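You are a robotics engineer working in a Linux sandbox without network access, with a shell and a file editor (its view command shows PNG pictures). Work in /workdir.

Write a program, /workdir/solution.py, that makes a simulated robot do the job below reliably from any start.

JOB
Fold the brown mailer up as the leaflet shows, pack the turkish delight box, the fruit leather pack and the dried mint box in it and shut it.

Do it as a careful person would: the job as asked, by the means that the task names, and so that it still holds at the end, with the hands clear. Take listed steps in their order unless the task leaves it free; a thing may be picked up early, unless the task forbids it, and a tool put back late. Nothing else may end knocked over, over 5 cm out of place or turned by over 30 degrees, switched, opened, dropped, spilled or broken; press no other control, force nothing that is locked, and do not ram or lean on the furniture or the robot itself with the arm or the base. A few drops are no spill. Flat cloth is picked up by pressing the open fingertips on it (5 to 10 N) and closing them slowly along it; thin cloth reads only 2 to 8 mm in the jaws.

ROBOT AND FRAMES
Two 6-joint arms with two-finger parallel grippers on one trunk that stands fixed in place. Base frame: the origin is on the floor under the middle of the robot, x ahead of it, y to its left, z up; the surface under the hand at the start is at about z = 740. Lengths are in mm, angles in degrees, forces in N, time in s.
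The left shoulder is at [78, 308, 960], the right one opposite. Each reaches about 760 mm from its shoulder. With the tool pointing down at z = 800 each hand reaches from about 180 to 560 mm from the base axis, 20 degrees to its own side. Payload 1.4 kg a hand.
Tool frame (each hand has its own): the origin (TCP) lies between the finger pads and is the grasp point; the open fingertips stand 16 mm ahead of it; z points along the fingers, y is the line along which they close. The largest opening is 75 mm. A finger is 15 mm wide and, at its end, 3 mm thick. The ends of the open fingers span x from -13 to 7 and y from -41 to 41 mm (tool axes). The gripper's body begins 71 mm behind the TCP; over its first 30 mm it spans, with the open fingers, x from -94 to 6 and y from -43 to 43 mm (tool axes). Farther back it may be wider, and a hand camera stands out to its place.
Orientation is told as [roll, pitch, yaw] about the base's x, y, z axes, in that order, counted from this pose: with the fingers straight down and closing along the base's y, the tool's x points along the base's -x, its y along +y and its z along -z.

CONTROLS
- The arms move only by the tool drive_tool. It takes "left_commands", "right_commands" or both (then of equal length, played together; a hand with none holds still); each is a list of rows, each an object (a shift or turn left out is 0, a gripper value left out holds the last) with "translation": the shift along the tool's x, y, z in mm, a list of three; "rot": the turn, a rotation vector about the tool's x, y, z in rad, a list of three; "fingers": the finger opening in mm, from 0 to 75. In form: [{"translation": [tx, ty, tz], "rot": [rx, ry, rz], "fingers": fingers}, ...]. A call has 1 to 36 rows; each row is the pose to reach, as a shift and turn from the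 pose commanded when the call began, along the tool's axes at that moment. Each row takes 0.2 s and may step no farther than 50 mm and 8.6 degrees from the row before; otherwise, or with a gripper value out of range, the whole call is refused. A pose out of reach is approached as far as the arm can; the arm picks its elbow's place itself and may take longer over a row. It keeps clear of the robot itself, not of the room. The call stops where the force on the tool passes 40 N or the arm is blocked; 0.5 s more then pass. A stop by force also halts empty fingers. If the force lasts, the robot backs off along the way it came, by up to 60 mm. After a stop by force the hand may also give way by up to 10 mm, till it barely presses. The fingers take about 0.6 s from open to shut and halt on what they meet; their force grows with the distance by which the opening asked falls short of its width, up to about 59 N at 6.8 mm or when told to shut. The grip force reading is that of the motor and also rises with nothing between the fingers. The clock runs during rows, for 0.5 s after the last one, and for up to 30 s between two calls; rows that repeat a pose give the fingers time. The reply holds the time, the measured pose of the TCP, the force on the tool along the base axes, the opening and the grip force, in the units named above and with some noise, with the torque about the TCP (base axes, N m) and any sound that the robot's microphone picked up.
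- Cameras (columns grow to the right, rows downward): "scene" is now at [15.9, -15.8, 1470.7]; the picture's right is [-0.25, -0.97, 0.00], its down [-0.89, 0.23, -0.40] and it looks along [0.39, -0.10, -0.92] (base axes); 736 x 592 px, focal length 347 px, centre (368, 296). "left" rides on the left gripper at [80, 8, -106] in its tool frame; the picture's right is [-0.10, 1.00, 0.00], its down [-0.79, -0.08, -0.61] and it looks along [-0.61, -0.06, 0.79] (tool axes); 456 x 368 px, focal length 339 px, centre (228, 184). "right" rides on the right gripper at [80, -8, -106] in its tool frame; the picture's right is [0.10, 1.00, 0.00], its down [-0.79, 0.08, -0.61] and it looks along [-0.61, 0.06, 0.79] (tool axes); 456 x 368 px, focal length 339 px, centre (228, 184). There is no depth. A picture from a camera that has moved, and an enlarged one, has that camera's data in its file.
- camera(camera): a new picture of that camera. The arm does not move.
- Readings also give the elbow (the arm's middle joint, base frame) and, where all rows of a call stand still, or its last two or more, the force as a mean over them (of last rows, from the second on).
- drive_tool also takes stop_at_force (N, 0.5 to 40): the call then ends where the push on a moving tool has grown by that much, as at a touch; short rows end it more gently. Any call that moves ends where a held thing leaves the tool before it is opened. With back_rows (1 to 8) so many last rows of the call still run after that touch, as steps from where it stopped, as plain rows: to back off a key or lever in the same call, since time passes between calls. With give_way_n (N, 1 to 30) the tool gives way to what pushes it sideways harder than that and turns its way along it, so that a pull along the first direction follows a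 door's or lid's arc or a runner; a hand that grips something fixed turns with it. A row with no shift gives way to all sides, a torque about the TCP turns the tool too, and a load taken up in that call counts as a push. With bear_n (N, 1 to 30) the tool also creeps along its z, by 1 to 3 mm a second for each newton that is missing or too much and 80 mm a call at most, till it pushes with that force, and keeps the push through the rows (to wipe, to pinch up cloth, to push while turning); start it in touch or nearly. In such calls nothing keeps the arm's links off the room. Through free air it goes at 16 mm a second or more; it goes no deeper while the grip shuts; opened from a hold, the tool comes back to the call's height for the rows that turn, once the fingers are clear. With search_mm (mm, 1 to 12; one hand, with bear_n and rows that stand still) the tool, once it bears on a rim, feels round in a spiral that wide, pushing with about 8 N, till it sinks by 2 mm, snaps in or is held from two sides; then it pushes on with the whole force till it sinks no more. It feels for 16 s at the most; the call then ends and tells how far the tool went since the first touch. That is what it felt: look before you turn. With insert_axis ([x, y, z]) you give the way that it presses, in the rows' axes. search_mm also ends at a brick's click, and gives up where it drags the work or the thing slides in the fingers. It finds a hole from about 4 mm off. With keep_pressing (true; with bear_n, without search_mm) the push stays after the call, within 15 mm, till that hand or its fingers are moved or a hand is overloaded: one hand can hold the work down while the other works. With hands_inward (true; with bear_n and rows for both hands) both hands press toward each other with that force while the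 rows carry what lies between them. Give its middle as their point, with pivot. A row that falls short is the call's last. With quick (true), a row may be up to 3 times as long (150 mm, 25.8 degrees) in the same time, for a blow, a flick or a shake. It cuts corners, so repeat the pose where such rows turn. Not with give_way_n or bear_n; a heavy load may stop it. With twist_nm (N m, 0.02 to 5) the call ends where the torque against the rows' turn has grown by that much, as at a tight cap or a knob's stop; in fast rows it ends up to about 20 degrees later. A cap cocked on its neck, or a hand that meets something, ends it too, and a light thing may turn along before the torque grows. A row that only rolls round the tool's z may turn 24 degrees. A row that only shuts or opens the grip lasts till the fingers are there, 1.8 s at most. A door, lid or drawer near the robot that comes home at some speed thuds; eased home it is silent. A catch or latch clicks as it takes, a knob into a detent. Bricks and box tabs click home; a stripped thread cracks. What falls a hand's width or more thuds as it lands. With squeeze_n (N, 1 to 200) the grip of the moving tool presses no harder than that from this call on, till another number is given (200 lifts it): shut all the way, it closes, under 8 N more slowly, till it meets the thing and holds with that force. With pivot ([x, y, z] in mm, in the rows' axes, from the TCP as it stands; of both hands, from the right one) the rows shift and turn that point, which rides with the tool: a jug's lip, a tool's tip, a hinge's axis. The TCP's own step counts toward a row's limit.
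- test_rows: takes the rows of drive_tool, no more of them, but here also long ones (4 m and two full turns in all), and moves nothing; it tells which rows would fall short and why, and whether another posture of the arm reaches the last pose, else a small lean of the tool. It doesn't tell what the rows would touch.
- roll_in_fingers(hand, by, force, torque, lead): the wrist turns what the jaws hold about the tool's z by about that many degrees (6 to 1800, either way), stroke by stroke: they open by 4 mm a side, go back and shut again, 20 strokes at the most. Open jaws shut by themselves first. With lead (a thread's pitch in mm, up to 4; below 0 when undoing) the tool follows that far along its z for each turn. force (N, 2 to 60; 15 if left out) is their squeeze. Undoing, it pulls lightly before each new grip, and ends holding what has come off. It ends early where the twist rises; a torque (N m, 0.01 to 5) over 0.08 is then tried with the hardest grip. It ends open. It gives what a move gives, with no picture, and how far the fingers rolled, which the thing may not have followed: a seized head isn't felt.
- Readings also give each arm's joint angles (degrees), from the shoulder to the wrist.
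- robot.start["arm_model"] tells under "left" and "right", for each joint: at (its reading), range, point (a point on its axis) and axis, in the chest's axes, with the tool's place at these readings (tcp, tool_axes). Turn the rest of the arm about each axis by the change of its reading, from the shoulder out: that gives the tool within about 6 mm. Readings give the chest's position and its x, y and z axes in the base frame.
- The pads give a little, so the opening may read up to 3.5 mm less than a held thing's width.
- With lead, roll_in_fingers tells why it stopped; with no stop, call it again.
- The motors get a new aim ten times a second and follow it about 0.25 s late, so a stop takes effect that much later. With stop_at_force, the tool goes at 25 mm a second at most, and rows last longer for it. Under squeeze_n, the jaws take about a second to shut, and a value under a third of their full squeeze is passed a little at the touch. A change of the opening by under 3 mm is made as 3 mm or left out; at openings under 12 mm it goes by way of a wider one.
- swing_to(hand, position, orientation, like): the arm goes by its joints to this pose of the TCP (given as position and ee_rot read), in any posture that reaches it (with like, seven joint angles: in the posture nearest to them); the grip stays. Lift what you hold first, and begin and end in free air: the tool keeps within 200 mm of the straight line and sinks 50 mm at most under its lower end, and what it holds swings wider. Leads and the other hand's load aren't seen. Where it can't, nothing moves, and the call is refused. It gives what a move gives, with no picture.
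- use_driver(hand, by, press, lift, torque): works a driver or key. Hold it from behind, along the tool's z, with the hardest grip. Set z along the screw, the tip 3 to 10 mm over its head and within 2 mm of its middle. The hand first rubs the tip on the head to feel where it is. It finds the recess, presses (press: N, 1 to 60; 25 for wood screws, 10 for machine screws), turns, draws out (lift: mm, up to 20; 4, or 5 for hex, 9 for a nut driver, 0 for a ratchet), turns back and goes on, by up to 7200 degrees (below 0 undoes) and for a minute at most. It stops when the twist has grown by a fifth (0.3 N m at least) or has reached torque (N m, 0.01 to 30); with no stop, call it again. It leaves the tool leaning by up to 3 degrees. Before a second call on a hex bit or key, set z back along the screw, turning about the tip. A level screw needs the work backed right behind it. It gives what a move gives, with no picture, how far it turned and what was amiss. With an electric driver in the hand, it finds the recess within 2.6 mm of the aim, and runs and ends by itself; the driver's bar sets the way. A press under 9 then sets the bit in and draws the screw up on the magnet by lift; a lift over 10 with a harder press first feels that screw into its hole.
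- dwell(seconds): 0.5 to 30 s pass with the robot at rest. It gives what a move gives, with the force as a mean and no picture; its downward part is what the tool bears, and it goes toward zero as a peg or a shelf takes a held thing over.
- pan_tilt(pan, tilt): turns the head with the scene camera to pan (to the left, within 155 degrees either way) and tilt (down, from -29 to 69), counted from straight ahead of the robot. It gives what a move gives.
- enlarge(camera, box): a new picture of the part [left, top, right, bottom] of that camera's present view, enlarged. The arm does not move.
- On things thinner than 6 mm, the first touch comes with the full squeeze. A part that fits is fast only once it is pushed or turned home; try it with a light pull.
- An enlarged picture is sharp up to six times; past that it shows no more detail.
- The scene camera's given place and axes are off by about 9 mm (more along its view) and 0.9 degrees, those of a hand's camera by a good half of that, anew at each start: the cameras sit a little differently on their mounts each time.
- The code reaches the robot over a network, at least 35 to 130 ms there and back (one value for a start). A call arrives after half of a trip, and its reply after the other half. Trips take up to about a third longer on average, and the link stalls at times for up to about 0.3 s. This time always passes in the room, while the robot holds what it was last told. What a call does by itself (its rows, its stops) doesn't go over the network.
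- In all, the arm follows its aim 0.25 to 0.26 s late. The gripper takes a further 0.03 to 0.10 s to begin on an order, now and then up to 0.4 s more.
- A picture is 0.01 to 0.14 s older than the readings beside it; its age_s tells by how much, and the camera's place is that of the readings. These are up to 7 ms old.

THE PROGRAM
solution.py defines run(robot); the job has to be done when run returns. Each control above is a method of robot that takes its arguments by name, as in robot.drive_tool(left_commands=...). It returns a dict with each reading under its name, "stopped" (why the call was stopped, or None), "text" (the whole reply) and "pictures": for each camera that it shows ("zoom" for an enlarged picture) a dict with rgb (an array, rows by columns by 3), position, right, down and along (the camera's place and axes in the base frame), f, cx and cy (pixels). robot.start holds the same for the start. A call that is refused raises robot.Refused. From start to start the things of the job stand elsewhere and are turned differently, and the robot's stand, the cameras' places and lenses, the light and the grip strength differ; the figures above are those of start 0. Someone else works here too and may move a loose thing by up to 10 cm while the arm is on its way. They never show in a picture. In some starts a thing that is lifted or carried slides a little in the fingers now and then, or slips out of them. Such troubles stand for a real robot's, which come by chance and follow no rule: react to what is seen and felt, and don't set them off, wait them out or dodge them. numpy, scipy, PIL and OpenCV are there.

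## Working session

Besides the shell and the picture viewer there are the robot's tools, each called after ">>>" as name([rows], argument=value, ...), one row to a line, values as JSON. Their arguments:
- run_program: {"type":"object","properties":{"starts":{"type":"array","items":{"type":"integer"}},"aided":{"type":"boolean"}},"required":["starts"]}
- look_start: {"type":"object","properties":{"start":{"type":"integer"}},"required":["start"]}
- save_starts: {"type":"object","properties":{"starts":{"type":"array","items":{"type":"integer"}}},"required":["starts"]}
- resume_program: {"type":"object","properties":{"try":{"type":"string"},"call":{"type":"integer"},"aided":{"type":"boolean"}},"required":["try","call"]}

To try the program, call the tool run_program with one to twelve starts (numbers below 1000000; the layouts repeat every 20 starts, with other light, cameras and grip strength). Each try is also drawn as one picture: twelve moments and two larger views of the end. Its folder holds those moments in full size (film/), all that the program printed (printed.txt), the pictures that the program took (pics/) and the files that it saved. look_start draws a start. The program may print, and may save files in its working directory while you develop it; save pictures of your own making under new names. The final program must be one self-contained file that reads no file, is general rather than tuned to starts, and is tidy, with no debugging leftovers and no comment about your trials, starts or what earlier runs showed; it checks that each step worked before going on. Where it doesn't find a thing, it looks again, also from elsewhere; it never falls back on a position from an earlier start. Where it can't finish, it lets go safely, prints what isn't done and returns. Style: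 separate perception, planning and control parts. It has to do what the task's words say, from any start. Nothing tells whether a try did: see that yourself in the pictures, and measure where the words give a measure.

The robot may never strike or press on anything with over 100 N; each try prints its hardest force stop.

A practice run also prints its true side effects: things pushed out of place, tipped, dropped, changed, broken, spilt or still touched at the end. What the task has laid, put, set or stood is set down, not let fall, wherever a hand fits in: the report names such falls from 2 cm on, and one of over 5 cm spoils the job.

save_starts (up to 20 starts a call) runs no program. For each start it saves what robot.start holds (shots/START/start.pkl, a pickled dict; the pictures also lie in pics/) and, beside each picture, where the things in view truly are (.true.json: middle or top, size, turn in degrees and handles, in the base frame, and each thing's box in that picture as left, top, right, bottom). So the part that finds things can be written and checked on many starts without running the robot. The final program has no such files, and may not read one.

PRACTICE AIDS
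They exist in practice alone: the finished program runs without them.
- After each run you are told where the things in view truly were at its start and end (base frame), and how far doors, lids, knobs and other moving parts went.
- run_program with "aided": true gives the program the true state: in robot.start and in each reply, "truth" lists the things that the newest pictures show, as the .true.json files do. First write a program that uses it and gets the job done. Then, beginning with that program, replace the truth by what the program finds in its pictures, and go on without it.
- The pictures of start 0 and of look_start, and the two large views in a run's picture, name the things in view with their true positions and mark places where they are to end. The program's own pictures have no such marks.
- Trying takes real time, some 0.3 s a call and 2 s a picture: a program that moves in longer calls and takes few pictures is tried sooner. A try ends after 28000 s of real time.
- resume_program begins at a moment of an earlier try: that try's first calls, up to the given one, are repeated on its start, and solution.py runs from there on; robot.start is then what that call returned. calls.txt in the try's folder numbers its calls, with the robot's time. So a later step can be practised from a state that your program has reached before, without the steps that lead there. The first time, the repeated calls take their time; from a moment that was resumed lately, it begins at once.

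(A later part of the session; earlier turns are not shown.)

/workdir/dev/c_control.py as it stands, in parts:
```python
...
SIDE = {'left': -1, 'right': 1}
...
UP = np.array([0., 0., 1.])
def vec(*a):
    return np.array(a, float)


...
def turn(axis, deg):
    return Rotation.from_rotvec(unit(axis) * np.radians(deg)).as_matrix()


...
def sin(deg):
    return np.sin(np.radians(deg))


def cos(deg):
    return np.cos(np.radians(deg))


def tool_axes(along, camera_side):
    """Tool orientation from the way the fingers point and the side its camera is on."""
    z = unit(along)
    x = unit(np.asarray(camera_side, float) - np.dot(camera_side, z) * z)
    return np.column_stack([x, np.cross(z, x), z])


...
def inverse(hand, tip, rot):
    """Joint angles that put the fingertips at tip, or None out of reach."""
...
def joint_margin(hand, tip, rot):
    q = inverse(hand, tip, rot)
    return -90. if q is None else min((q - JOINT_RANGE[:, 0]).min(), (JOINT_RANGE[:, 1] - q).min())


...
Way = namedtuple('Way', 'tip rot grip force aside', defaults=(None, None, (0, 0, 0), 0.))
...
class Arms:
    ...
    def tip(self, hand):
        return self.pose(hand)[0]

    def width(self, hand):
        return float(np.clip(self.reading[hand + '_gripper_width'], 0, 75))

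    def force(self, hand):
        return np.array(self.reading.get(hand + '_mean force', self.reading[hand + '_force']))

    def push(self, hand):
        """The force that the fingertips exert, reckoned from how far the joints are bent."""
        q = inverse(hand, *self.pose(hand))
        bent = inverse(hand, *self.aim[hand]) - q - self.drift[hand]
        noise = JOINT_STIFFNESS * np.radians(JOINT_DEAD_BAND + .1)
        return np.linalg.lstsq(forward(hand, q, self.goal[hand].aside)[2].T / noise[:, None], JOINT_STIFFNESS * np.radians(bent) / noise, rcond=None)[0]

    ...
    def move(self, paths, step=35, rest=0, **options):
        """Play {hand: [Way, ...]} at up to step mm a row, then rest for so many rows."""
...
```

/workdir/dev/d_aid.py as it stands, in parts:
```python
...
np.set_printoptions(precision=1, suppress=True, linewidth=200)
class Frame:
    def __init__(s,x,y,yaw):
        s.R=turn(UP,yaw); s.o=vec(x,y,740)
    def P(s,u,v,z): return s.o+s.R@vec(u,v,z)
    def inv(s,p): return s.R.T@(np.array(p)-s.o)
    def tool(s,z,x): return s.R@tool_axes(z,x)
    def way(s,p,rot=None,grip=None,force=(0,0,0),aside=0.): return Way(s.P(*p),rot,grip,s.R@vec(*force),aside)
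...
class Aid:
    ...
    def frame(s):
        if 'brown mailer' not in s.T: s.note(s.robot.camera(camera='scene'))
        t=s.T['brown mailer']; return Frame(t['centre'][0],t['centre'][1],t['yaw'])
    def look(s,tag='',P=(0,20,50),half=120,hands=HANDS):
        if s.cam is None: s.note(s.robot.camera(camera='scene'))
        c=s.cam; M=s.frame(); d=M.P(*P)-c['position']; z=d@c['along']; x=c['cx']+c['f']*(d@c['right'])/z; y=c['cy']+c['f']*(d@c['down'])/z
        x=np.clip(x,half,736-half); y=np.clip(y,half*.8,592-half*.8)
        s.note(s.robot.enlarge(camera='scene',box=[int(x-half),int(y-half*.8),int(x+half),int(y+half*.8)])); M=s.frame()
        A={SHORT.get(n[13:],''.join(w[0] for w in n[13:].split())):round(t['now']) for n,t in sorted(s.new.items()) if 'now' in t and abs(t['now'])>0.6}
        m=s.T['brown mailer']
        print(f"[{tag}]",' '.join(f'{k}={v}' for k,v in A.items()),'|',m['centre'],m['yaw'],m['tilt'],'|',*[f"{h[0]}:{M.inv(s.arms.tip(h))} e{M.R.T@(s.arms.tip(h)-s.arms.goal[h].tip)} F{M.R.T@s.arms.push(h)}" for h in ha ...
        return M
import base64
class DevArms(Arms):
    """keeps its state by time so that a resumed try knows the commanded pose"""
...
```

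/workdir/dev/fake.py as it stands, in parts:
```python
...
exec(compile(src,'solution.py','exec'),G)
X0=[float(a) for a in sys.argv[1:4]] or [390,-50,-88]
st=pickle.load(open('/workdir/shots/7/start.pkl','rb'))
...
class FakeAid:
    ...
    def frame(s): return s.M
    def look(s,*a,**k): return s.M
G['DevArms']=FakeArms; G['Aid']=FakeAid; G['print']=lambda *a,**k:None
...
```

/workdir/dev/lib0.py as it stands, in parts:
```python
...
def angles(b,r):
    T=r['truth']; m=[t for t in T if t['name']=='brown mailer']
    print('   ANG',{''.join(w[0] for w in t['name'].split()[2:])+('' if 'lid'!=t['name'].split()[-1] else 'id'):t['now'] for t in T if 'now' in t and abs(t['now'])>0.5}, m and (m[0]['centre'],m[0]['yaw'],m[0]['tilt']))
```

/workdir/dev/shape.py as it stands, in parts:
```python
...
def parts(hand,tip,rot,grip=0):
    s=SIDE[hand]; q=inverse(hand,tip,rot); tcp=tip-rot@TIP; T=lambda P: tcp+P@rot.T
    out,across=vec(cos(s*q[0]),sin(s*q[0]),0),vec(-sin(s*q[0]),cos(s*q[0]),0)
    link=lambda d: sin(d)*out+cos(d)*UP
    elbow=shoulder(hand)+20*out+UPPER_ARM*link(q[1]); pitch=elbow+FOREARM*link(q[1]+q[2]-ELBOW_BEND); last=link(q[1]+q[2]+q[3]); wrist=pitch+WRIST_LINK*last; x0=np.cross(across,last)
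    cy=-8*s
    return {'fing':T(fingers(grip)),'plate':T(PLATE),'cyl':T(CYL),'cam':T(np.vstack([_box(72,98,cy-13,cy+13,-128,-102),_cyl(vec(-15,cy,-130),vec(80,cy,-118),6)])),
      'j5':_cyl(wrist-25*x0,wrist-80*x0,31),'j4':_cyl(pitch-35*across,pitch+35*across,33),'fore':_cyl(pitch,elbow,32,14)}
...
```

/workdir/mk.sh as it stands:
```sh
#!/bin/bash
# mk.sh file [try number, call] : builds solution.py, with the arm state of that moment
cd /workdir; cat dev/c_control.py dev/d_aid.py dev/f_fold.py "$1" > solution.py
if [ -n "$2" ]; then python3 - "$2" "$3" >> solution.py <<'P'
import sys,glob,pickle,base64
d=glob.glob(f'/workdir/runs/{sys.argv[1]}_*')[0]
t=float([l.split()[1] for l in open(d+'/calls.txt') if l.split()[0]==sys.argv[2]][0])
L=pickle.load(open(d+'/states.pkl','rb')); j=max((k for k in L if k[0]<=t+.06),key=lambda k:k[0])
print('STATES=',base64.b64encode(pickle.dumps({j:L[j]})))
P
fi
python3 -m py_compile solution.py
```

```bash
cd /workdir
cat > dev/b_model.py <<'E'


# -------------------------------------------------------------- the mailer

CARD = 3.0
Panel = namedtuple('Panel', 'parent hinge out outline')


def _both_sides(half):
    return half + [(-u, v) for u, v in half[::-1]]


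def _panels():
    """The blank laid flat: u to the right, v toward the lid. Each panel turns up about its hinge."""
    ear = [(90, 120), (118, 117.6), (142.2, 103.8), (142.2, 63.5), (138.4, 59.6), (90, 59.5)]
    wing = [(81.7, 124.4), (90, 125.6), (99.6, 129.7), (110, 136.8), (118.7, 145.6), (127.5, 156.8), (137, 170.3),
            (137, 205), (81.7, 224.4)]
    table = {
        'base': (None, (0, 0), (0, 0), _both_sides([(93.4, -56.5), (93.4, 56.5)])),
        'front wall': ('base', (0, -56.5), (0, -1), _both_sides([(90, -56.5), (90, -121.5)])),
        'back wall': ('base', (0, 56.5), (0, 1), _both_sides([(90, 56.5), (90, 121.5)])),
        'lid': ('back wall', (0, 121.5), (0, 1), _both_sides([(81.7, 121.5), (81.7, 231.8)])),
        'tuck flap': ('lid', (0, 231.8), (0, 1), _both_sides([(77.2, 231.8), (77.2, 271), (71.5, 285), (57, 291)]))}
    for hand, s in SIDE.items():
        def side(name, parent, hinge, outline):
            table[hand + name] = (parent, (s * hinge, 0), (s, 0), [(s * u, v) for u, v in outline])
        side(' front ear', 'front wall', 90, [(u, -v) for u, v in ear])
        side(' back ear', 'back wall', 90, ear)
        side(' lid wing', 'lid', 81.7, wing)
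        side(' outer wall', 'base', 93.4, [(93.4, -58), (158.3, -58), (158.3, 58), (93.4, 58)])
        side(' wall top', hand + ' outer wall', 158.3, [(158.3, -56), (165.2, -56), (165.2, 56), (158.3, 56)])
        side(' inner wall', hand + ' wall top', 165.2, [(165.2, -54), (227.5, -50.7), (227.5, 50.7), (165.2, 54)])
    return {name: Panel(parent, vec(*hinge, 0), vec(*out, 0), np.array([(u, v, 0) for u, v in outline], float))
            for name, (parent, hinge, out, outline) in table.items()}


PANELS = _panels()


class Mailer:
    """Where the base lies and how far each crease is bent."""

    def __init__(self, origin, yaw, angles=None):
        self.origin, self.yaw, self.angles = np.asarray(origin, float), yaw, dict(angles or {})
        self.axes = turn(UP, yaw)

    def bent(self, angles):
        return Mailer(self.origin, self.yaw, {**self.angles, **angles})

    def angle(self, name):
        return self.angles.get(name, 0.)

    def place(self, name):
        """Rotation and shift that take the flat panel, with z counted from its middle layer, to its present place."""
        panel = PANELS[name]
        if panel.parent is None:
            return self.axes, self.origin + CARD / 2 * UP
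        rot, shift = self.place(panel.parent)
        fold = turn(np.cross(panel.out, UP), self.angle(name))
        return rot @ fold, shift + rot @ (panel.hinge - fold @ panel.hinge)

    def on(self, name, points):
        rot, shift = self.place(name)
        return np.asarray(points, float) @ rot.T + shift

    def at(self, u, v, z):
        return self.origin + self.axes @ vec(u, v, z)

    def local(self, point):
        return (np.asarray(point) - self.origin) @ self.axes

    def tool(self, along, camera_side):
        return self.axes @ tool_axes(along, camera_side)

    def way(self, point, rot=None, grip=None, force=(0, 0, 0), aside=0.):
        return Way(self.at(*point), rot, grip, self.axes @ vec(*force), aside)
E
cat > dev/geo.py <<'E'
"""offline feasibility: joint margins and clearances of a tool pose against table, plate and the mailer's panels"""
exec(open('/workdir/dev/shape.py').read()); exec(open('/workdir/dev/b_model.py').read())
import cv2
np.set_printoptions(precision=1, suppress=True, linewidth=200)
def _fill(p,d=5):
    o=p.outline[:,:2]; lo,hi=o.min(0),o.max(0); G=np.stack(np.meshgrid(np.arange(lo[0],hi[0],d),np.arange(lo[1],hi[1],d)),-1).reshape(-1,2)
    G=[g for g in G if cv2.pointPolygonTest(o.astype(np.float32),(float(g[0]),float(g[1])),False)>0]
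    for a,b in zip(o,np.roll(o,-1,0)): G+=list(np.linspace(a,b,int(np.linalg.norm(b-a)/3)+2))
    return np.c_[np.array(G),np.zeros(len(G))]
FILL={n:_fill(p) for n,p in PANELS.items()}
def check(hand,tip,rot,grip=0,M=None,skip=(),P=None):
    m=joint_margin(hand,tip,rot)
    if m<=-90: return dict(joint=m,table=-99,plate=-99,card=-99,what='')
    P=parts(hand,tip,rot,grip); Q=np.vstack([v for k,v in P.items() if k!='fore']); B=np.vstack([v for k,v in P.items() if k!='fing'])
    out=dict(joint=m,table=B[:,2].min()-740,plate=np.hypot(np.maximum(Q[:,0]-150,0),np.maximum(abs(Q[:,2]-885)-15,0)).min(),card=99,what='')
    if M is not None:
        t=cKDTree(Q); tb=cKDTree(B)
        for n in PANELS:
            d=(tb if n in skip else t).query(M.on(n,FILL[n]),distance_upper_bound=out['card']+2)[0].min()-1.5
            if d<out['card']: out['card'],out['what']=d,n
    return out
def worst(L):
    o={k:round(min(c[k] for c in L)) for k in ('joint','table','plate','card')}; o['what']=min(L,key=lambda c:c['card'])['what']; return o
def pinch_pose(M,name,point,slant,flip):
    """tool in the panel's plane, pointing at the hinge, turned by slant about the panel's normal"""
    R,_=M.place(name); z=turn(UP,slant)@-PANELS[name].out
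    return M.on(name,vec(*point,0)),R@tool_axes(z,flip*np.cross(UP,z))
E
cat > tmp/t.py <<'E'
exec(open('/workdir/dev/geo.py').read())
# wall folded by a pinch on its right ear
for wall,sg in (('back',1),('front',-1)):
  for x,y in ((330,0),(390,-50),(390,50),(450,0)):
    for slant in (30,45,60):
      for flip in (1,-1):
        M0=Mailer((x,y,740),-90); L=[]
        for a,e in ((0,50),(30,45),(60,35),(90,20),(115,5),(135,0)):
            M=M0.bent({wall+' wall':a,f'right {wall} ear':e}); n=f'right {wall} ear'
            L.append(check('right',*pinch_pose(M,n,(118,sg*92),sg*slant,flip),0,M,(n,)))
        w=worst(L)
        if w['joint']>-5: print(wall,x,y,slant,flip,w,[round(c['joint']) for c in L],[round(c['table']) for c in L])
E
python3 tmp/t.py
```

```text
front 330 0 30 1 {'joint': -3, 'table': -31, 'plate': 0, 'card': -1, 'what': 'right inner wall'} [-3, 21, 41, 32, 28, 27] [50, 66, 25, -1, -24, -31]
front 330 0 60 -1 {'joint': -2, 'table': -34, 'plate': 0, 'card': 19, 'what': 'front wall'} [-2, 3, 18, 38, 41, 17] [-34, 48, 99, 90, 67, 47]
front 390 -50 30 1 {'joint': 8, 'table': -31, 'plate': 38, 'card': -1, 'what': 'right inner wall'} [8, 36, 43, 30, 28, 16] [50, 66, 25, -1, -24, -31]
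front 390 50 30 1 {'joint': 13, 'table': -31, 'plate': 28, 'card': -1, 'what': 'right inner wall'} [15, 37, 41, 29, 20, 13] [50, 66, 25, -1, -24, -31]
front 390 50 30 -1 {'joint': 2, 'table': -7, 'plate': 0, 'card': 18, 'what': 'right outer wall'} [2, 6, 9, 24, 23, 20] [17, 77, 59, 11, -5, -7]
front 390 50 45 1 {'joint': 8, 'table': -7, 'plate': 0, 'card': 2, 'what': 'right inner wall'} [8, 26, 47, 37, 19, 15] [20, 78, 55, 32, 5, -7]
front 390 50 45 -1 {'joint': 0, 'table': -8, 'plate': 0, 'card': 19, 'what': 'right outer wall'} [0, 17, 22, 34, 36, 17] [-8, 71, 91, 51, 31, 22]
front 390 50 60 -1 {'joint': -4, 'table': -34, 'plate': 0, 'card': 19, 'what': 'front wall'} [-4, 19, 32, 41, 33, 3] [-34, 48, 99, 90, 67, 47]
front 450 0 30 1 {'joint': 13, 'table': -31, 'plate': 69, 'card': -1, 'what': 'right inner wall'} [23, 51, 42, 28, 28, 13] [50, 66, 25, -1, -24, -31]
front 450 0 45 1 {'joint': 4, 'table': -7, 'plate': 17, 'card': 2, 'what': 'right inner wall'} [13, 36, 53, 40, 26, 4] [20, 78, 55, 32, 5, -7]
```

```bash
cd /workdir && cat > tmp/t.py <<'E'
exec(open('/workdir/dev/geo.py').read())
ok=lambda c: c['joint']>6 and c['table']>12 and c['plate']>20 and c['card']>6
# direct pinch on the front wall
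print('front wall, direct')
for hand in ('right',):
 for x,y,yaw in ((390,-50,-90),(420,0,-90),(390,50,-90),(420,50,-90),(380,0,-110),(380,0,-130),(330,0,-130),(330,-100,-150),(330,-150,-180),(380,-200,-180)):
  for u in (60,):
    for slant in (-20,0,20,40):
      for flip in (1,-1):
        M0=Mailer((x,y,740),yaw); A=list(range(35,165,10)); r=[]
        for a in A:
            M=M0.bent({'front wall':a}); r.append(ok(check(hand,*pinch_pose(M,'front wall',(u,-103),slant,flip),0,M,('front wall',))))
        g=[a for a,k in zip(A,r) if k]
        if g and g[0]<=55 and g[-1]>=125: print(x,y,yaw,u,slant,flip,''.join('#' if k else '.' for k in r),g[0],g[-1])
print('back wall by ear')
for x,y,yaw in ((330,0,-90),(390,-50,-90),(330,-100,-90),(330,0,-120)):
    for slant in (20,35,50,65):
      for flip in (1,-1):
        M0=Mailer((x,y,740),yaw); s=''
        for a in (0,30,60,90,110,130,145):
            g=[]
            for e in range(-15,100,15):
                M=M0.bent({'back wall':a,'right back ear':e}); n='right back ear'
                if ok(check('right',*pinch_pose(M,n,(120,92),slant,flip),0,M,(n,))): g.append(e)
            s+=f' {a}:'+(f'{g[0]}..{g[-1]}' if g else '-')
        print(x,y,yaw,slant,flip,s)
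E
time python3 tmp/t.py
```

```text
front wall, direct
390 -50 -90 60 20 -1 ..########... 55 125
330 -150 -180 60 0 -1 ..########### 55 155
380 -200 -180 60 0 -1 ..########### 55 155
380 -200 -180 60 20 -1 ############# 35 155
back wall by ear
330 0 -90 20 1  0:45..75 30:15..90 60:30..90 90:- 110:- 130:- 145:-
330 0 -90 20 -1  0:- 30:- 60:- 90:- 110:- 130:- 145:-
330 0 -90 35 1  0:- 30:45..90 60:45..90 90:45..90 110:- 130:- 145:-
330 0 -90 35 -1  0:- 30:- 60:- 90:- 110:- 130:- 145:-
330 0 -90 50 1  0:- 30:75..75 60:75..90 90:75..90 110:- 130:- 145:-
330 0 -90 50 -1  0:- 30:- 60:0..0 90:-15..0 110:-15..0 130:-15..-15 145:-15..-15
330 0 -90 65 1  0:- 30:- 60:- 90:- 110:- 130:- 145:-
330 0 -90 65 -1  0:- 30:- 60:- 90:- 110:- 130:- 145:-
390 -50 -90 20 1  0:- 30:30..90 60:30..90 90:- 110:- 130:- 145:-
390 -50 -90 20 -1  0:- 30:- 60:- 90:- 110:- 130:- 145:-
390 -50 -90 35 1  0:- 30:45..90 60:45..90 90:45..90 110:- 130:- 145:-
390 -50 -90 35 -1  0:- 30:- 60:- 90:- 110:- 130:- 145:-
390 -50 -90 50 1  0:- 30:- 60:75..90 90:75..90 110:- 130:- 145:-
390 -50 -90 50 -1  0:- 30:- 60:15..15 90:-15..15 110:-15..15 130:-15..-15 145:-15..-15
390 -50 -90 65 1  0:- 30:- 60:- 90:- 110:- 130:- 145:-
390 -50 -90 65 -1  0:- 30:- 60:- 90:- 110:- 130:- 145:-
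330 -100 -90 20 1  0:45..90 30:30..90 60:30..90 90:- 110:- 130:- 145:-
330 -100 -90 20 -1  0:- 30:- 60:- 90:- 110:- 130:- 145:-
330 -100 -90 35 1  0:- 30:45..90 60:45..90 90:45..90 110:- 130:- 145:-
330 -100 -90 35 -1  0:- 30:- 60:- 90:- 110:- 130:- 145:-
330 -100 -90 50 1  0:- 30:75..90 60:75..90 90:75..90 110:- 130:- 145:-
330 -100 -90 50 -1  0:- 30:- 60:0..15 90:-15..15 110:-15..15 130:-15..-15 145:-15..-15
330 -100 -90 65 1  0:- 30:- 60:- 90:- 110:- 130:- 145:-
330 -100 -90 65 -1  0:- 30:- 60:- 90:- 110:- 130:- 145:-
330 0 -120 20 1  0:45..90 30:15..90 60:30..90 90:- 110:- 130:- 145:-
330 0 -120 20 -1  0:- 30:90..90 60:- 90:- 110:- 130:- 145:-
330 0 -120 35 1  0:60..90 30:45..90 60:45..90 90:- 110:- 130:- 145:-
330 0 -120 35 -1  0:- 30:- 60:75..90 90:- 110:- 130:- 145:-
330 0 -120 50 1  0:- 30:75..90 60:75..90 90:75..90 110:- 130:- 145:-
330 0 -120 50 -1  0:- 30:- 60:90..90 90:- 110:- 130:- 145:-
330 0 -120 65 1  0:- 30:- 60:- 90:- 110:- 130:- 145:-
330 0 -120 65 -1  0:- 30:- 60:- 90:- 110:- 130:- 145:-
real	0m14.318s
user	0m14.351s
sys	0m0.052s
```

```bash
cd /workdir && cat > tmp/t.py <<'E'
exec(open('/workdir/dev/geo.py').read())
ok=lambda c: c['joint']>6 and c['table']>12 and c['plate']>20 and c['card']>6
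A=list(range(35,165,10)); print(A)
for slant,flip in ((0,-1),(15,-1),(30,-1),(45,-1),(15,1),(30,1),(45,1),(-15,-1),(-15,1)):
 print('slant',slant,'flip',flip)
 for yaw in (-90,-110):
  for x in (290,340,390,440):
    s=''
    for y in (-150,-50,50):
        M0=Mailer((x,y,740),yaw); r=[]
        for a in A:
            M=M0.bent({'front wall':a}); tip,rot=pinch_pose(M,'front wall',(60,-103),slant,flip)
            r.append(joint_margin('right',tip,rot)>6 and ok(check('right',tip,rot,0,M,('front wall',))))
        s+=''.join('#' if k else '.' for k in r)+' '
    if s.count('#')>14: print('  ',yaw,x,s)
E
time python3 tmp/t.py
```

```text
[35, 45, 55, 65, 75, 85, 95, 105, 115, 125, 135, 145, 155]
slant 0 flip -1
   -90 290 .....######.. .....#####... .....#####... 
   -90 340 ...#######... ...#######... ...######.... 
   -90 390 ..#######.... ..#######.... ..######..... 
   -90 440 .########.... .#######..... .######...... 
   -110 290 ......######. ......######. ......#####.. 
   -110 340 ....#######.. ....#######.. ....######... 
   -110 390 ..########... ..########... ..#######.... 
   -110 440 .########.... .########.... .#######..... 
slant 15 flip -1
   -90 290 .....######.. .....######.. .....######.. 
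   -90 340 ...#######... ...#######... ...#######... 
   -90 390 ...#######... ..########... ..#######.... 
   -90 440 ..#######.... .########.... .#######..... 
   -110 290 ......######. ......####### ......####### 
   -110 340 ....#######.. ....########. ....########. 
   -110 390 ..#########.. ..#########.. ..#########.. 
   -110 440 ..########... ..########... ..########... 
slant 30 flip -1
   -90 290 .....######.. .....#######. .....#######. 
   -90 340 ....#######.. ....#######.. ....#######.. 
   -90 390 ...#######... ..########... ..########... 
   -90 440 ..#######.... ..#######.... ..#######.... 
   -110 290 .......###### .......###### .......###### 
   -110 340 ....########. ....######### ....######### 
   -110 390 ...########.. ...#########. ...#########. 
   -110 440 ..#########.. ..#########.. ..#########.. 
slant 45 flip -1
slant 15 flip 1
slant 30 flip 1
slant 45 flip 1
slant -15 flip -1
   -90 340 ...#######... ...######.... ...#####..... 
   -90 390 ..#######.... ..######..... ..#####...... 
   -90 440 .#######..... .#######..... ######....... 
   -110 290 .....######.. .....#####... .....####.... 
   -110 340 ....######... ....#####.... ....####..... 
   -110 390 ..#######.... ..######..... ..####....... 
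   -110 440 ########..... #######...... #####........ 
slant -15 flip 1<string>:71: RuntimeWarning: invalid value encountered in arccos
<string>:72: RuntimeWarning: invalid value encountered in arccos

real	0m8.433s
user	0m8.552s
sys	0m0.043s
```

```bash
cd /workdir && python3 - <<'E'
s=open('dev/d_aid.py').read()
a=s.index('class Frame'); b=s.index('SHORT=')
s=s[:a]+'''class Frame(Mailer):
    def __init__(s,x,y,yaw,angles=None):
        super().__init__((x,y,740),yaw,angles); s.R=s.axes; s.o=s.origin; s.P=s.at; s.inv=s.local
'''+s[b:]
s=s.replace("return Frame(t['centre'][0],t['centre'][1],t['yaw'])","return Frame(t['centre'][0],t['centre'][1],t['yaw'],{n[13:]:t['now'] for n,t in s.T.items() if 'now' in t})")
s=s.replace("e{M.R.T@(s.arms.tip(h)-s.arms.goal[h].tip)} F","e{M.R.T@(s.arms.tip(h)-s.arms.goal[h].tip)} w{s.arms.width(h)} F")
open('dev/d_aid.py','w').write(s)
s=open('mk.sh').read().replace('dev/c_control.py dev/d_aid.py','dev/c_control.py dev/b_model.py dev/d_aid.py'); open('mk.sh','w').write(s)
s=open('dev/fake.py').read().replace("X0=[float(a) for a in sys.argv[1:4]] or [390,-50,-88]","X0=[float(a) for a in sys.argv[1:4]]+[eval(a) for a in sys.argv[4:5]]"); open('dev/fake.py','w').write(s)
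E
cat >> dev/f_fold.py <<'E'
Grasp=namedtuple('Grasp','hand panel point slant flip')
def grasp_pose(M,g):
    R,_=M.place(g.panel); z=turn(UP,g.slant)@-PANELS[g.panel].out
    return M.on(g.panel,vec(*g.point,0)),R@tool_axes(z,g.flip*np.cross(UP,z))
def scoop(A,M,g,tau,depth,D=None,gap=30):
    """pinch a panel whose edge stands a little off the table, bending it to tau"""
    h=g.hand; out=M.axes@PANELS[g.panel].out; N=M.bent({g.panel:tau}); tip,rot=grasp_pose(N,g)
    e=cos(tau)*out+sin(tau)*UP; n=cos(tau)*UP-sin(tau)*out
    E=M.on(g.panel,vec(*g.point,0)+depth*PANELS[g.panel].out); T=E-depth*e-1.5*n
    if T[2]<744: T=T+e*(744-T[2])/e[2]
    W=lambda p,grip,f=(0,0,0): Way(p+n*grip/2,rot,grip,vec(*f))
    A.move({h:[W(T+15*out+70*UP,gap),W(T+15*out+12*UP,gap)]})
    A.move({h:[W(T+15*out,gap),W(T-2*out,gap)]},step=6)
    if D: D.look('scoop',hands=[h]); D.side(h)
    A.move({h:[W(T-2*out,12),W(T-2*out+(tip-T)*.3,0),W(tip,0,-4*UP)]},step=8,rest=2)
    return N
def carry(A,g,states,down=5,step=20):
    A.move({g.hand:[Way(*grasp_pose(M,g),0,-down*UP) for M in states]},step=step)
def between(M,N,n=8):
    return [Mailer(M.origin+(N.origin-M.origin)*t,M.yaw+(N.yaw-M.yaw)*t,{k:M.angle(k)+(N.angle(k)-M.angle(k))*t for k in PANELS}) for t in np.arange(1,n+1)/n]
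E
sed -i 's/^import base64$/    def side(s,h): s.robot.enlarge(camera=h,box=[100,100,380,324])\nimport base64/' dev/d_aid.py
sed -i 's/^    def look(s,\*a,\*\*k): return s.M/&\n    def side(s,h): pass/' dev/fake.py
cat > dev/x.py <<'E'
def run(robot):
    A=DevArms(robot); D=Aid(robot,A); M=D.look('start',hands=[]); h='right'
    g=Grasp(h,'front wall',(55,-105),20,-1)
    N=scoop(A,M,g,55,16,D); D.look('pinched',hands=[h]); D.side(h)
    for a,x,yaw in ((75,385,-88),(95,370,-95),(115,350,-102),(130,335,-106),(145,320,-110)):
        N2=Mailer((x,-45,740),yaw,{'front wall':a}); carry(A,g,between(N,N2,3)); N=N2; D.look(a,hands=[h])
    D.side(h)
E
./mk.sh dev/x.py && python3 dev/fake.py 395 -49 -85 "{'front wall':15}"; ./mk.sh dev/x.py 023 37
```

```text
move 1 scoop:417 PLATE 6 ('right', 'cyl', 17)/18
move 2 scoop:418 PLATE 3 ('right', 'cyl', 0)/5
move 3 scoop:420 PLATE 8 ('right', 'cyl', 0)/8
dry run done
```

```bash
cd /workdir && sed -i 's/scoop(A,M,g,55,16,D)/scoop(A,M,g,62,16,D)/' dev/x.py && ./mk.sh dev/x.py && python3 dev/fake.py 395 -49 -85 "{'front wall':15}"; ./mk.sh dev/x.py 023 37
```

```text
move 2 scoop:418 PLATE 24 ('right', 'cyl', 0)/5
dry run done
```

>>> resume_program(try="023_start7", call=37, aided=true)

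```text
start 7: the program crashed; ended at 46 s after 4 calls; force stops 1, the hardest at 42 N; side effects: none; picture: runs/026_start7/film.png
truly, at the start (base frame, mm): brown mailer middle [322.0, -32.0, 741.0], turned -76.0 degrees; turkish delight box middle [512.0, 265.0, 751.0], turned 23.0 degrees; brown mailer inside top [326.0, -31.0, 743.0], turned -76.0 degrees; fruit leather pack middle [563.0, 176.0, 749.0], turned 8.0 degrees; dried mint box middle [366.0, 329.0, 749.0], turned 113.0 degrees; brown mailer right outer wall middle [352.0, -155.0, 741.0], turned to -0.0 degrees (shut 90.0, open 0.0); brown mailer front wall middle [236.0, -53.0, 741.0], turned to 0.0 degrees (shut 90.0, open 0.0); brown mailer back wall middle [409.0, -11.0, 741.0], turned to -0.0 degrees (shut 90.0, open 0.0); brown mailer right front ear middle [265.0, -165.0, 741.0], turned to -0.0 degrees (shut 90.0, open 0.0); brown mailer right back ear middle [435.0, -123.0, 741.0], turned to 0.0 degrees (shut 90.0, open 0.0); brown mailer right wall top middle [361.0, -189.0, 741.0], turned to 0.0 degrees (shut 90.0, open 0.0); brown mailer right inner wall middle [369.0, -224.0, 741.0], turned to 0.0 degrees (shut 90.0, open 0.0); brown mailer left outer wall middle [293.0, 90.0, 741.0], turned to -0.0 degrees (shut 90.0, open 0.0); brown mailer left inner wall middle [276.0, 159.0, 741.0], turned to 0.0 degrees (shut 90.0, open 0.0); brown mailer left front ear middle [210.0, 59.0, 741.0], turned to -0.0 degrees (shut 90.0, open 0.0); brown mailer left back ear middle [380.0, 100.0, 741.0], turned to 0.0 degrees (shut 90.0, open 0.0)
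truly, at the end (base frame, mm): brown mailer middle [395.0, -49.0, 742.0], turned -85.0 degrees; turkish delight box middle [512.0, 265.0, 751.0], turned 23.0 degrees; brown mailer inside top [399.0, -49.0, 743.0], turned -85.0 degrees; fruit leather pack middle [563.0, 176.0, 749.0], turned 8.0 degrees; dried mint box middle [366.0, 329.0, 749.0], turned 113.0 degrees; brown mailer right front ear middle [318.0, -171.0, 748.0], turned to 0.0 degrees (shut 90.0, open 0.0); brown mailer front wall middle [308.0, -57.0, 749.0], turned to 12.8 degrees (shut 90.0, open 0.0); brown mailer right outer wall middle [406.0, -175.0, 742.0], turned to 0.2 degrees (shut 90.0, open 0.0); brown mailer left inner wall middle [379.0, 147.0, 742.0], turned to -0.0 degrees (shut 90.0, open 0.0); brown mailer right wall top middle [409.0, -210.0, 742.0], turned to 0.1 degrees (shut 90.0, open 0.0); brown mailer left wall top middle [382.0, 112.0, 742.0], turned to 0.1 degrees (shut 90.0, open 0.0); brown mailer right inner wall middle [412.0, -246.0, 742.0], turned to -0.0 degrees (shut 90.0, open 0.0); brown mailer left front ear middle [299.0, 58.0, 748.0], turned to 0.0 degrees (shut 90.0, open 0.0); brown mailer left outer wall middle [385.0, 76.0, 742.0], turned to 0.1 degrees (shut 90.0, open 0.0); brown mailer right back ear middle [492.0, -156.0, 742.0], turned to 0.0 degrees (shut 90.0, open 0.0); brown mailer left back ear middle [473.0, 73.0, 742.0], turned to 0.0 degrees (shut 90.0, open 0.0)
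truly, parts that move: brown mailer right outer wall turns from 90 (shut) to 0 (open) degrees: -0 at the start, -0 to 0.2 on the way, 0.2 at the end; brown mailer front wall turns from 90 (shut) to 0 (open) degrees: 0 at the start, 0 to 15.4 on the way, 12.8 at the end; brown mailer back wall turns from 90 (shut) to 0 (open) degrees: -0 at the start, -0 to -0 on the way, -0 at the end; brown mailer right front ear turns from 90 (shut) to 0 (open) degrees: -0 at the start, -0 to -0 on the way, 0 at the end; brown mailer right back ear turns from 90 (shut) to 0 (open) degrees: 0 at the start, 0 to 0 on the way, 0 at the end; brown mailer right wall top turns from 90 (shut) to 0 (open) degrees: 0 at the start, 0 to 0.1 on the way, 0.1 at the end; brown mailer right inner wall turns from 90 (shut) to 0 (open) degrees: 0 at the start, 0 to 0 on the way, -0 at the end; brown mailer left outer wall turns from 90 (shut) to 0 (open) degrees: -0 at the start, -0 to 0.1 on the way, 0.1 at the end
state 42.0 42.1 0.2
[start] F=15 | [395.0, -49.0, 742.0] -85.0 0 |
!!! stopped in row 5 (right hand): the force on the tool passed its limit at 42 N (the readings are from after the stop); the commanded pose is now the measured one ["right joints allow a turn about the tool's z of: [60.0, -30.0]", 'stops so far: 1, the hardest at 42 N', 'stopped in row 5 (right hand): the force on the tool passed its limit at 42 N (the readings are from after the stop); the commanded pose is now the measured one']
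Traceback (most recent call last):
  File "solution.py", line 429, in run
    N=scoop(A,M,g,62,16,D); D.look('pinched',hands=[h]); D.side(h)
  File "solution.py", line 418, in scoop
    A.move({h:[W(T+15*out,gap),W(T-2*out,gap)]},step=6)
    ~~~~~~^^^^^^^^^^^^^^^^^^^^^^^^^^^^^^^^^^^^^^^^^^^^^
  File "solution.py", line 209, in move
    self.after(ends)
    ~~~~~~~~~~^^^^^^
  File "solution.py", line 337, in after
    super().after(ends)
    ~~~~~~~~~~~~~^^^^^^
  File "solution.py", line 218, in after
    raise Failure('stopped')
<run_path>.Failure: stopped
```

```bash
cd /workdir && cat runs/026_start7/calls.txt | tail -5; ls runs/026_start7/film; python3 - <<'E'
import pickle,numpy as np
exec(open('dev/c_control.py').read())
L=pickle.load(open('runs/026_start7/states.pkl','rb'))
for k,v in L.items(): print(k, v[0]['right'][0].round(1), v[1]['right'][0].round(1))
E
```

```text
37 42.1 s enlarge
38 42.2 s camera
39 42.4 s enlarge
40 44.4 s drive_tool
41 46.2 s drive_tool
00_42s.png
01_42s.png
02_42s.png
03_42s.png
04_42s.png
05_42s.png
06_42s.png
07_42s.png
08_42s.png
09_46s.png
10_46s.png
11_46s.png
(44.4, (362.5, 201.0, 887.1), (275.9, -121.7, 775.9)) [ 283.  -116.7  759.4] [ 285.9 -113.8  763. ]
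(46.2, (362.4, 201.0, 887.0), (277.7, -122.5, 764.8)) [ 302.8 -112.8  748.4] [ 302.8 -112.3  751. ]
```

View /workdir/runs/026_start7/film.png

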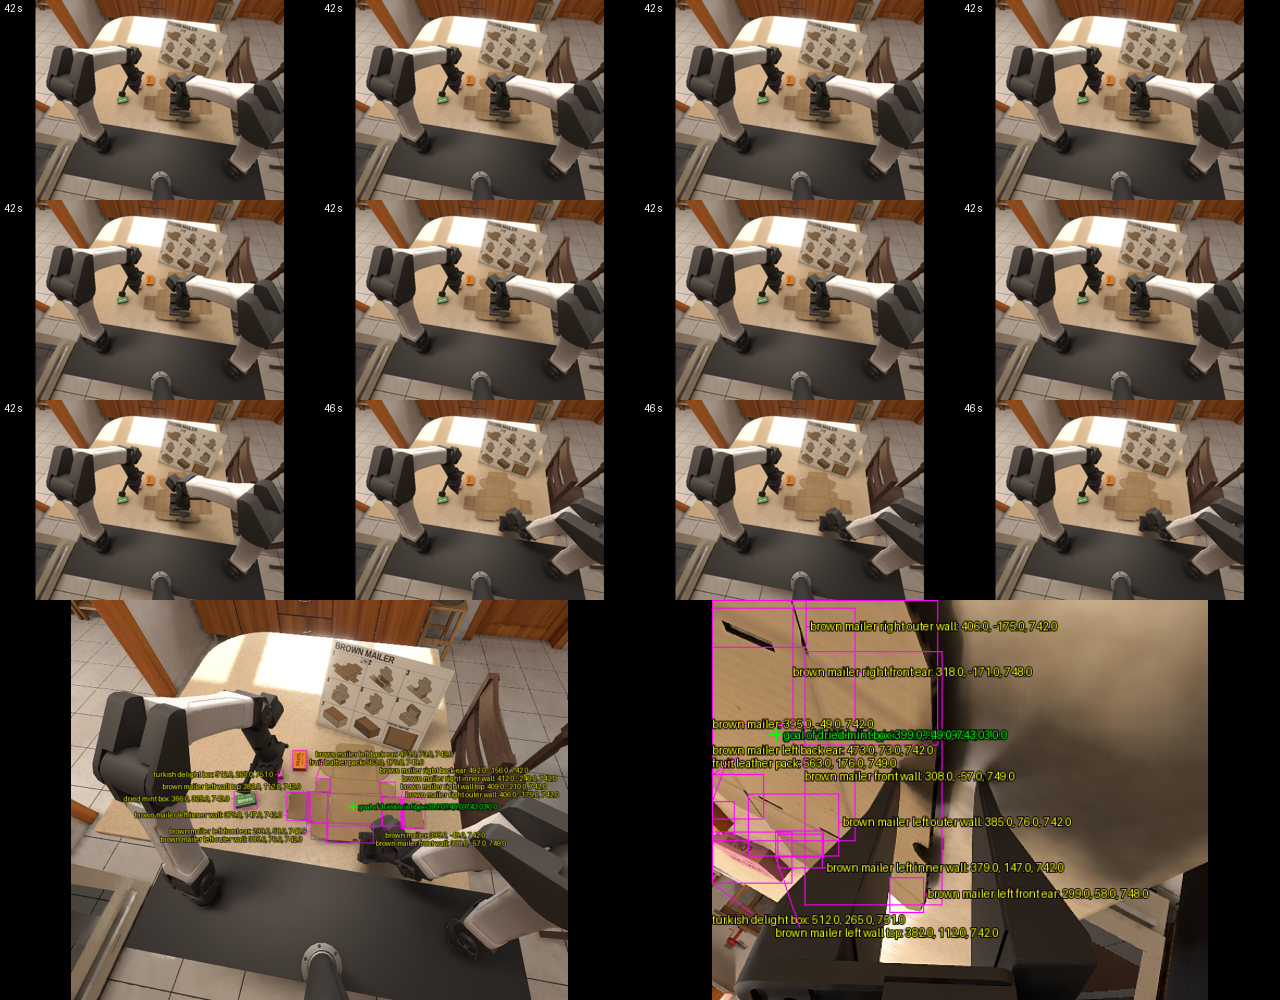

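```bash
cd /workdir && python3 - <<'E'
from PIL import Image
im=Image.open('runs/026_start7/film/11_46s.png'); print(im.size)
im.crop((380,250,700,500)).resize((960,750),Image.LANCZOS).save('tmp/a.png')
exec(open('dev/geo.py').read())
import pickle
L=pickle.load(open('runs/026_start7/states.pkl','rb'))
for k,v in L.items():
    w=v[1]['right']; P=parts('right',w[0],w[1],30); print(inverse('right',w[0],w[1]))
    for n,Q in P.items(): 
        d=np.hypot(np.maximum(Q[:,0]-150,0),np.maximum(abs(Q[:,2]-885)-15,0)); print(n,d.min().round(0),Q[d.argmin()],Q[:,2].min().round(0))
E
```

```text
(640, 400)
[ 48.3  10.4 159.4 -23.6  93.1 -52.7]
fing 52.0 [186.6 -74.8 833.1] 753.0
plate 32.0 [181.1 -71.3 860.8] 813.0
cyl 29.0 [ 176.8 -140.   910.1] 850.0
cam 74.0 [ 223.8 -156.7  892.7] 829.0
j5 57.0 [ 198.4 -102.5  930.4] 916.0
j4 56.0 [ 150.  -146.4  956.4] 956.0
fore 76.0 [ 151.4 -192.6  976.2] 976.0
[ 45.3  16.4 156.9 -27.2  91.4 -55.1]
fing 73.0 [203.6 -73.3 821.1] 741.0
plate 52.0 [198.  -69.9 848.8] 801.0
cyl 39.0 [ 183.2 -148.3  919.5] 838.0
cam 91.0 [ 240.7 -155.2  880.7] 817.0
j5 67.0 [ 209.1 -105.2  931.6] 904.0
j4 46.0 [ 160.5 -148.6  944.3] 944.0
fore 68.0 [ 166.1 -190.1  965.9] 966.0
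```

View /workdir/tmp/a.png

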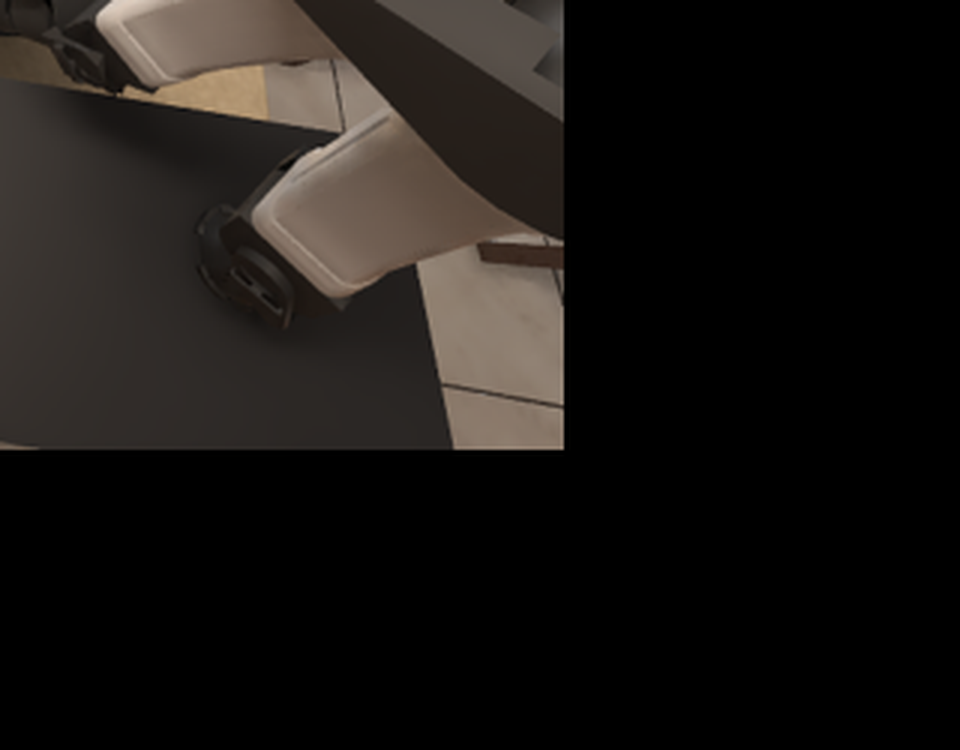

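```bash
cd /workdir && cat > dev/x.py <<'E'
def run(robot):
    A=DevArms(robot); D=Aid(robot,A); M=D.frame(); h='right'
    g=Grasp(h,'front wall',(55,-105),20,-1); tau=62; depth=16; gap=30
    out=M.axes@PANELS[g.panel].out; N=M.bent({g.panel:tau}); tip,rot=grasp_pose(N,g)
    e=cos(tau)*out+sin(tau)*UP; n=cos(tau)*UP-sin(tau)*out
    E=M.on(g.panel,vec(*g.point,0)+depth*PANELS[g.panel].out); T=E-depth*e-1.5*n
    W=lambda p,grip,f=(0,0,0): Way(p+n*grip/2,rot,grip,vec(*f))
    A.move({h:[W(T+15*out+70*UP,gap)]})
    for o,z in ((15,40),(15,20),(15,12),(15,8),(15,4),(15,2),(15,0),(10,0),(5,0)):
        A.move({h:[W(T+o*out+z*UP,gap)]},step=6); print(o,z,A.tip(h)-n*gap/2,A.tip(h)-A.goal[h].tip,A.force(h),A.push(h),A.reading['right_joint angles'][:4])
        if z in (12,2): D.side(h)
E
./mk.sh dev/x.py 023 37
```

```text
(no output)
```

>>> resume_program(try="023_start7", call=37, aided=true)

```text
start 7: the program ran to its end; ended at 53 s after 12 calls; force stops 0; side effects: parcel front is still touched; picture: runs/027_start7/film.png
truly, at the start (base frame, mm): brown mailer middle [322.0, -32.0, 741.0], turned -76.0 degrees; turkish delight box middle [512.0, 265.0, 751.0], turned 23.0 degrees; brown mailer inside top [326.0, -31.0, 743.0], turned -76.0 degrees; fruit leather pack middle [563.0, 176.0, 749.0], turned 8.0 degrees; dried mint box middle [366.0, 329.0, 749.0], turned 113.0 degrees; brown mailer right outer wall middle [352.0, -155.0, 741.0], turned to -0.0 degrees (shut 90.0, open 0.0); brown mailer front wall middle [236.0, -53.0, 741.0], turned to 0.0 degrees (shut 90.0, open 0.0); brown mailer back wall middle [409.0, -11.0, 741.0], turned to -0.0 degrees (shut 90.0, open 0.0); brown mailer right front ear middle [265.0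, -165.0, 741.0], turned to -0.0 degrees (shut 90.0, open 0.0); brown mailer right back ear middle [435.0, -123.0, 741.0], turned to 0.0 degrees (shut 90.0, open 0.0); brown mailer right wall top middle [361.0, -189.0, 741.0], turned to 0.0 degrees (shut 90.0, open 0.0); brown mailer right inner wall middle [369.0, -224.0, 741.0], turned to 0.0 degrees (shut 90.0, open 0.0); brown mailer left outer wall middle [293.0, 90.0, 741.0], turned to -0.0 degrees (shut 90.0, open 0.0); brown mailer left inner wall middle [276.0, 159.0, 741.0], turned to 0.0 degrees (shut 90.0, open 0.0); brown mailer left front ear middle [210.0, 59.0, 741.0], turned to -0.0 degrees (shut 90.0, open 0.0); brown mailer left back ear middle [380.0, 100.0, 741.0], turned to 0.0 degrees (shut 90.0, open 0.0)
truly, at the end (base frame, mm): brown mailer middle [395.0, -49.0, 742.0], turned -85.0 degrees; turkish delight box middle [512.0, 265.0, 751.0], turned 23.0 degrees; brown mailer inside top [399.0, -49.0, 743.0], turned -85.0 degrees; fruit leather pack middle [563.0, 176.0, 749.0], turned 8.0 degrees; dried mint box middle [366.0, 329.0, 749.0], turned 113.0 degrees; brown mailer right front ear middle [318.0, -171.0, 749.0], turned to 0.0 degrees (shut 90.0, open 0.0); brown mailer front wall middle [308.0, -56.0, 749.0], turned to 13.8 degrees (shut 90.0, open 0.0); brown mailer right outer wall middle [406.0, -175.0, 742.0], turned to 0.2 degrees (shut 90.0, open 0.0); brown mailer left inner wall middle [379.0, 147.0, 742.0], turned to -0.0 degrees (shut 90.0, open 0.0); brown mailer right wall top middle [409.0, -210.0, 742.0], turned to 0.1 degrees (shut 90.0, open 0.0); brown mailer left wall top middle [382.0, 112.0, 742.0], turned to 0.1 degrees (shut 90.0, open 0.0); brown mailer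 right inner wall middle [412.0, -246.0, 742.0], turned to -0.0 degrees (shut 90.0, open 0.0); brown mailer left front ear middle [299.0, 58.0, 749.0], turned to 0.0 degrees (shut 90.0, open 0.0); brown mailer left outer wall middle [385.0, 76.0, 742.0], turned to 0.1 degrees (shut 90.0, open 0.0); brown mailer right back ear middle [492.0, -156.0, 742.0], turned to 0.0 degrees (shut 90.0, open 0.0); brown mailer back wall middle [484.0, -42.0, 742.0], turned to -0.0 degrees (shut 90.0, open 0.0)
truly, parts that move: brown mailer right outer wall turns from 90 (shut) to 0 (open) degrees: -0 at the start, -0 to 0.2 on the way, 0.2 at the end; brown mailer front wall turns from 90 (shut) to 0 (open) degrees: 0 at the start, 0 to 15.4 on the way, 13.8 at the end; brown mailer back wall turns from 90 (shut) to 0 (open) degrees: -0 at the start, -0 to -0 on the way, -0 at the end; brown mailer right front ear turns from 90 (shut) to 0 (open) degrees: -0 at the start, -0 to -0 on the way, 0 at the end; brown mailer right back ear turns from 90 (shut) to 0 (open) degrees: 0 at the start, 0 to 0 on the way, 0 at the end; brown mailer right wall top turns from 90 (shut) to 0 (open) degrees: 0 at the start, 0 to 0.1 on the way, 0.1 at the end; brown mailer right inner wall turns from 90 (shut) to 0 (open) degrees: 0 at the start, 0 to 0 on the way, -0 at the end; brown mailer left outer wall turns from 90 (shut) to 0 (open) degrees: -0 at the start, -0 to 0.1 on the way, 0.1 at the end
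state 42.0 42.1 0.2
15 40 [ 270.2 -116.9  781.2] [-2.6 -2.  -2.6] [-0.2 -0.9 -0.1] [-0.1  0.1  0.1] [48.5, 1.5, 0.0, 158.0]
15 20 [ 270.6 -117.2  762.2] [-2.2 -2.3 -1.6] [-0.8 -0.4 -0.2] [ 0.4  0.4 -0.7] [48.4, 7.9, 0.0, 159.2]
15 12 [ 269.9 -117.2  753.4] [-2.9 -2.3 -2.4] [ 0.1 -0.8  1.3] [ 0.4  0.4 -1.1] [48.6, 10.7, 0.0, 159.8]
15 8 [ 270.8 -117.2  750. ] [-2.  -2.3 -1.8] [-0.4  0.3  0.3] [ 0.1  0.3 -0.4] [48.5, 12.1, 0.0, 159.8]
15 4 [ 270.6 -117.2  746.1] [-2.2 -2.3 -1.7] [ 0.3  0.7 -0.2] [ 0.6  0.5 -1.3] [48.4, 13.4, 0.0, 160.0]
15 2 [ 270.6 -117.2  745.1] [-2.1 -2.3 -0.7] [-0.6  0.7  1.6] [ 2.   1.1 -3.8] [48.5, 13.9, 0.0, 160.1]
15 0 [ 270.6 -117.3  745. ] [-2.1 -2.4  1.2] [-2.2 -0.8  7.3] [ 4.1  2.2 -7.1] [48.5, 14.0, 0.0, 160.2]
10 0 [ 271.2 -117.6  744. ] [-6.5 -3.2  0.2] [-11.5  -5.2  23.5] [  7.9   3.4 -12.4] [47.8, 14.0, 0.0, 159.4]
5 0 [ 272.  -117.9  743.9] [-10.8  -3.9   0.2] [-12.6  -4.7  23.9] [ 12.4   4.9 -19.5] [47.2, 13.8, 0.0, 159.1]
```

```bash
cd /workdir && python3 - <<'E'
s=open('dev/f_fold.py').read()
a=s.index('def scoop'); b=s.index('def carry')
s=s[:a]+'''def scoop(A,M,g,tau,depth,D=None,gap=30):
    """pinch a panel whose edge stands a little off the table, bending it to tau"""
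    h=g.hand; out=M.axes@PANELS[g.panel].out; N=M.bent({g.panel:tau}); tip,rot=grasp_pose(N,g)
    e=cos(tau)*out+sin(tau)*UP; n=cos(tau)*UP-sin(tau)*out
    E=M.on(g.panel,vec(*g.point,0)+depth*PANELS[g.panel].out); T=E-depth*e-1.5*n
    W=lambda p,grip,f=(0,0,0): Way(p+n*grip/2,rot,grip,vec(*f))
    A.move({h:[W(T+20*out+70*UP,gap),W(T+20*out+14*UP,gap)]})
    if T[2]<752:
        P=T+20*out; P[2]=743
        A.move({h:[W(P,gap,-3*UP)]},step=6); z=(A.tip(h)-n*gap/2)[2]+3.5; print('  table at',z-3.5)
        if T[2]<z: T=T+e*(z-T[2])/e[2]
    A.move({h:[W(T+20*out+UP,gap),W(T+8*out+UP,gap)]},step=6); miss=A.goal[h].tip-A.tip(h); print('  miss',miss)
    A.move({h:[W(T-2*out+miss*[1,1,0]+UP,gap)]},step=6)
    if D: D.look('scoop',hands=[h]); D.side(h)
    A.move({h:[W(T-2*out+miss*[1,1,0]+UP,12),W(T-2*out+(tip-T)*.3,0),W(tip,0,-4*UP)]},step=8,rest=2)
    return N
def let_go(A,g,M,rest,gap=30):
    """ease the panel back to about where it stays, open, and draw off"""
    N=M.bent({g.panel:rest}); carry(A,g,between(M,N,4),3); tip,rot=grasp_pose(N,g)
    A.move({g.hand:[Way(tip,rot,gap),Way(tip,rot,gap),Way(tip-50*rot[:,2],rot,gap)]},step=15)
'''+s[b:]
open('dev/f_fold.py','w').write(s)
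E
cat > dev/x.py <<'E'
def run(robot):
    A=DevArms(robot); D=Aid(robot,A); M=D.frame(); h='right'
    g=Grasp(h,'front wall',(55,-107),20,-1)
    N=scoop(A,M,g,62,14,D); D.look('pinched',hands=[h]); D.side(h)
    N2=N.bent({'front wall':90}); carry(A,g,between(N,N2,3)); D.look(90,hands=[h])
    let_go(A,g,N2,62); M=D.look('free',hands=[h])
    g=Grasp(h,'front wall',(55,-92),20,-1)
    N=scoop(A,M,g,62,29,D); D.look('pinched',hands=[h]); D.side(h)
    for a,x,yaw in ((75,385,-88),(95,370,-95),(115,350,-102),(130,335,-106),(145,320,-110)):
        N2=Mailer((x,-45,740),yaw,{'front wall':a}); carry(A,g,between(N,N2,3)); N=N2; D.look(a,hands=[h])
    D.side(h)
E
./mk.sh dev/x.py && python3 dev/fake.py 395 -49 -85 "{'front wall':15}"; ./mk.sh dev/x.py 023 37
```

```text
move 1 scoop:416 PLATE 23 ('right', 'cyl', 16)/17
move 2 scoop:419 PLATE 12 ('right', 'cyl', 2)/3
move 3 scoop:421 PLATE 15 ('right', 'cyl', 0)/4
move 9 scoop:416 PLATE 22 ('right', 'cyl', 2)/3
move 10 scoop:419 PLATE 16 ('right', 'cyl', 1)/2
move 11 scoop:421 PLATE 17 ('right', 'cyl', 0)/4
dry run done
```

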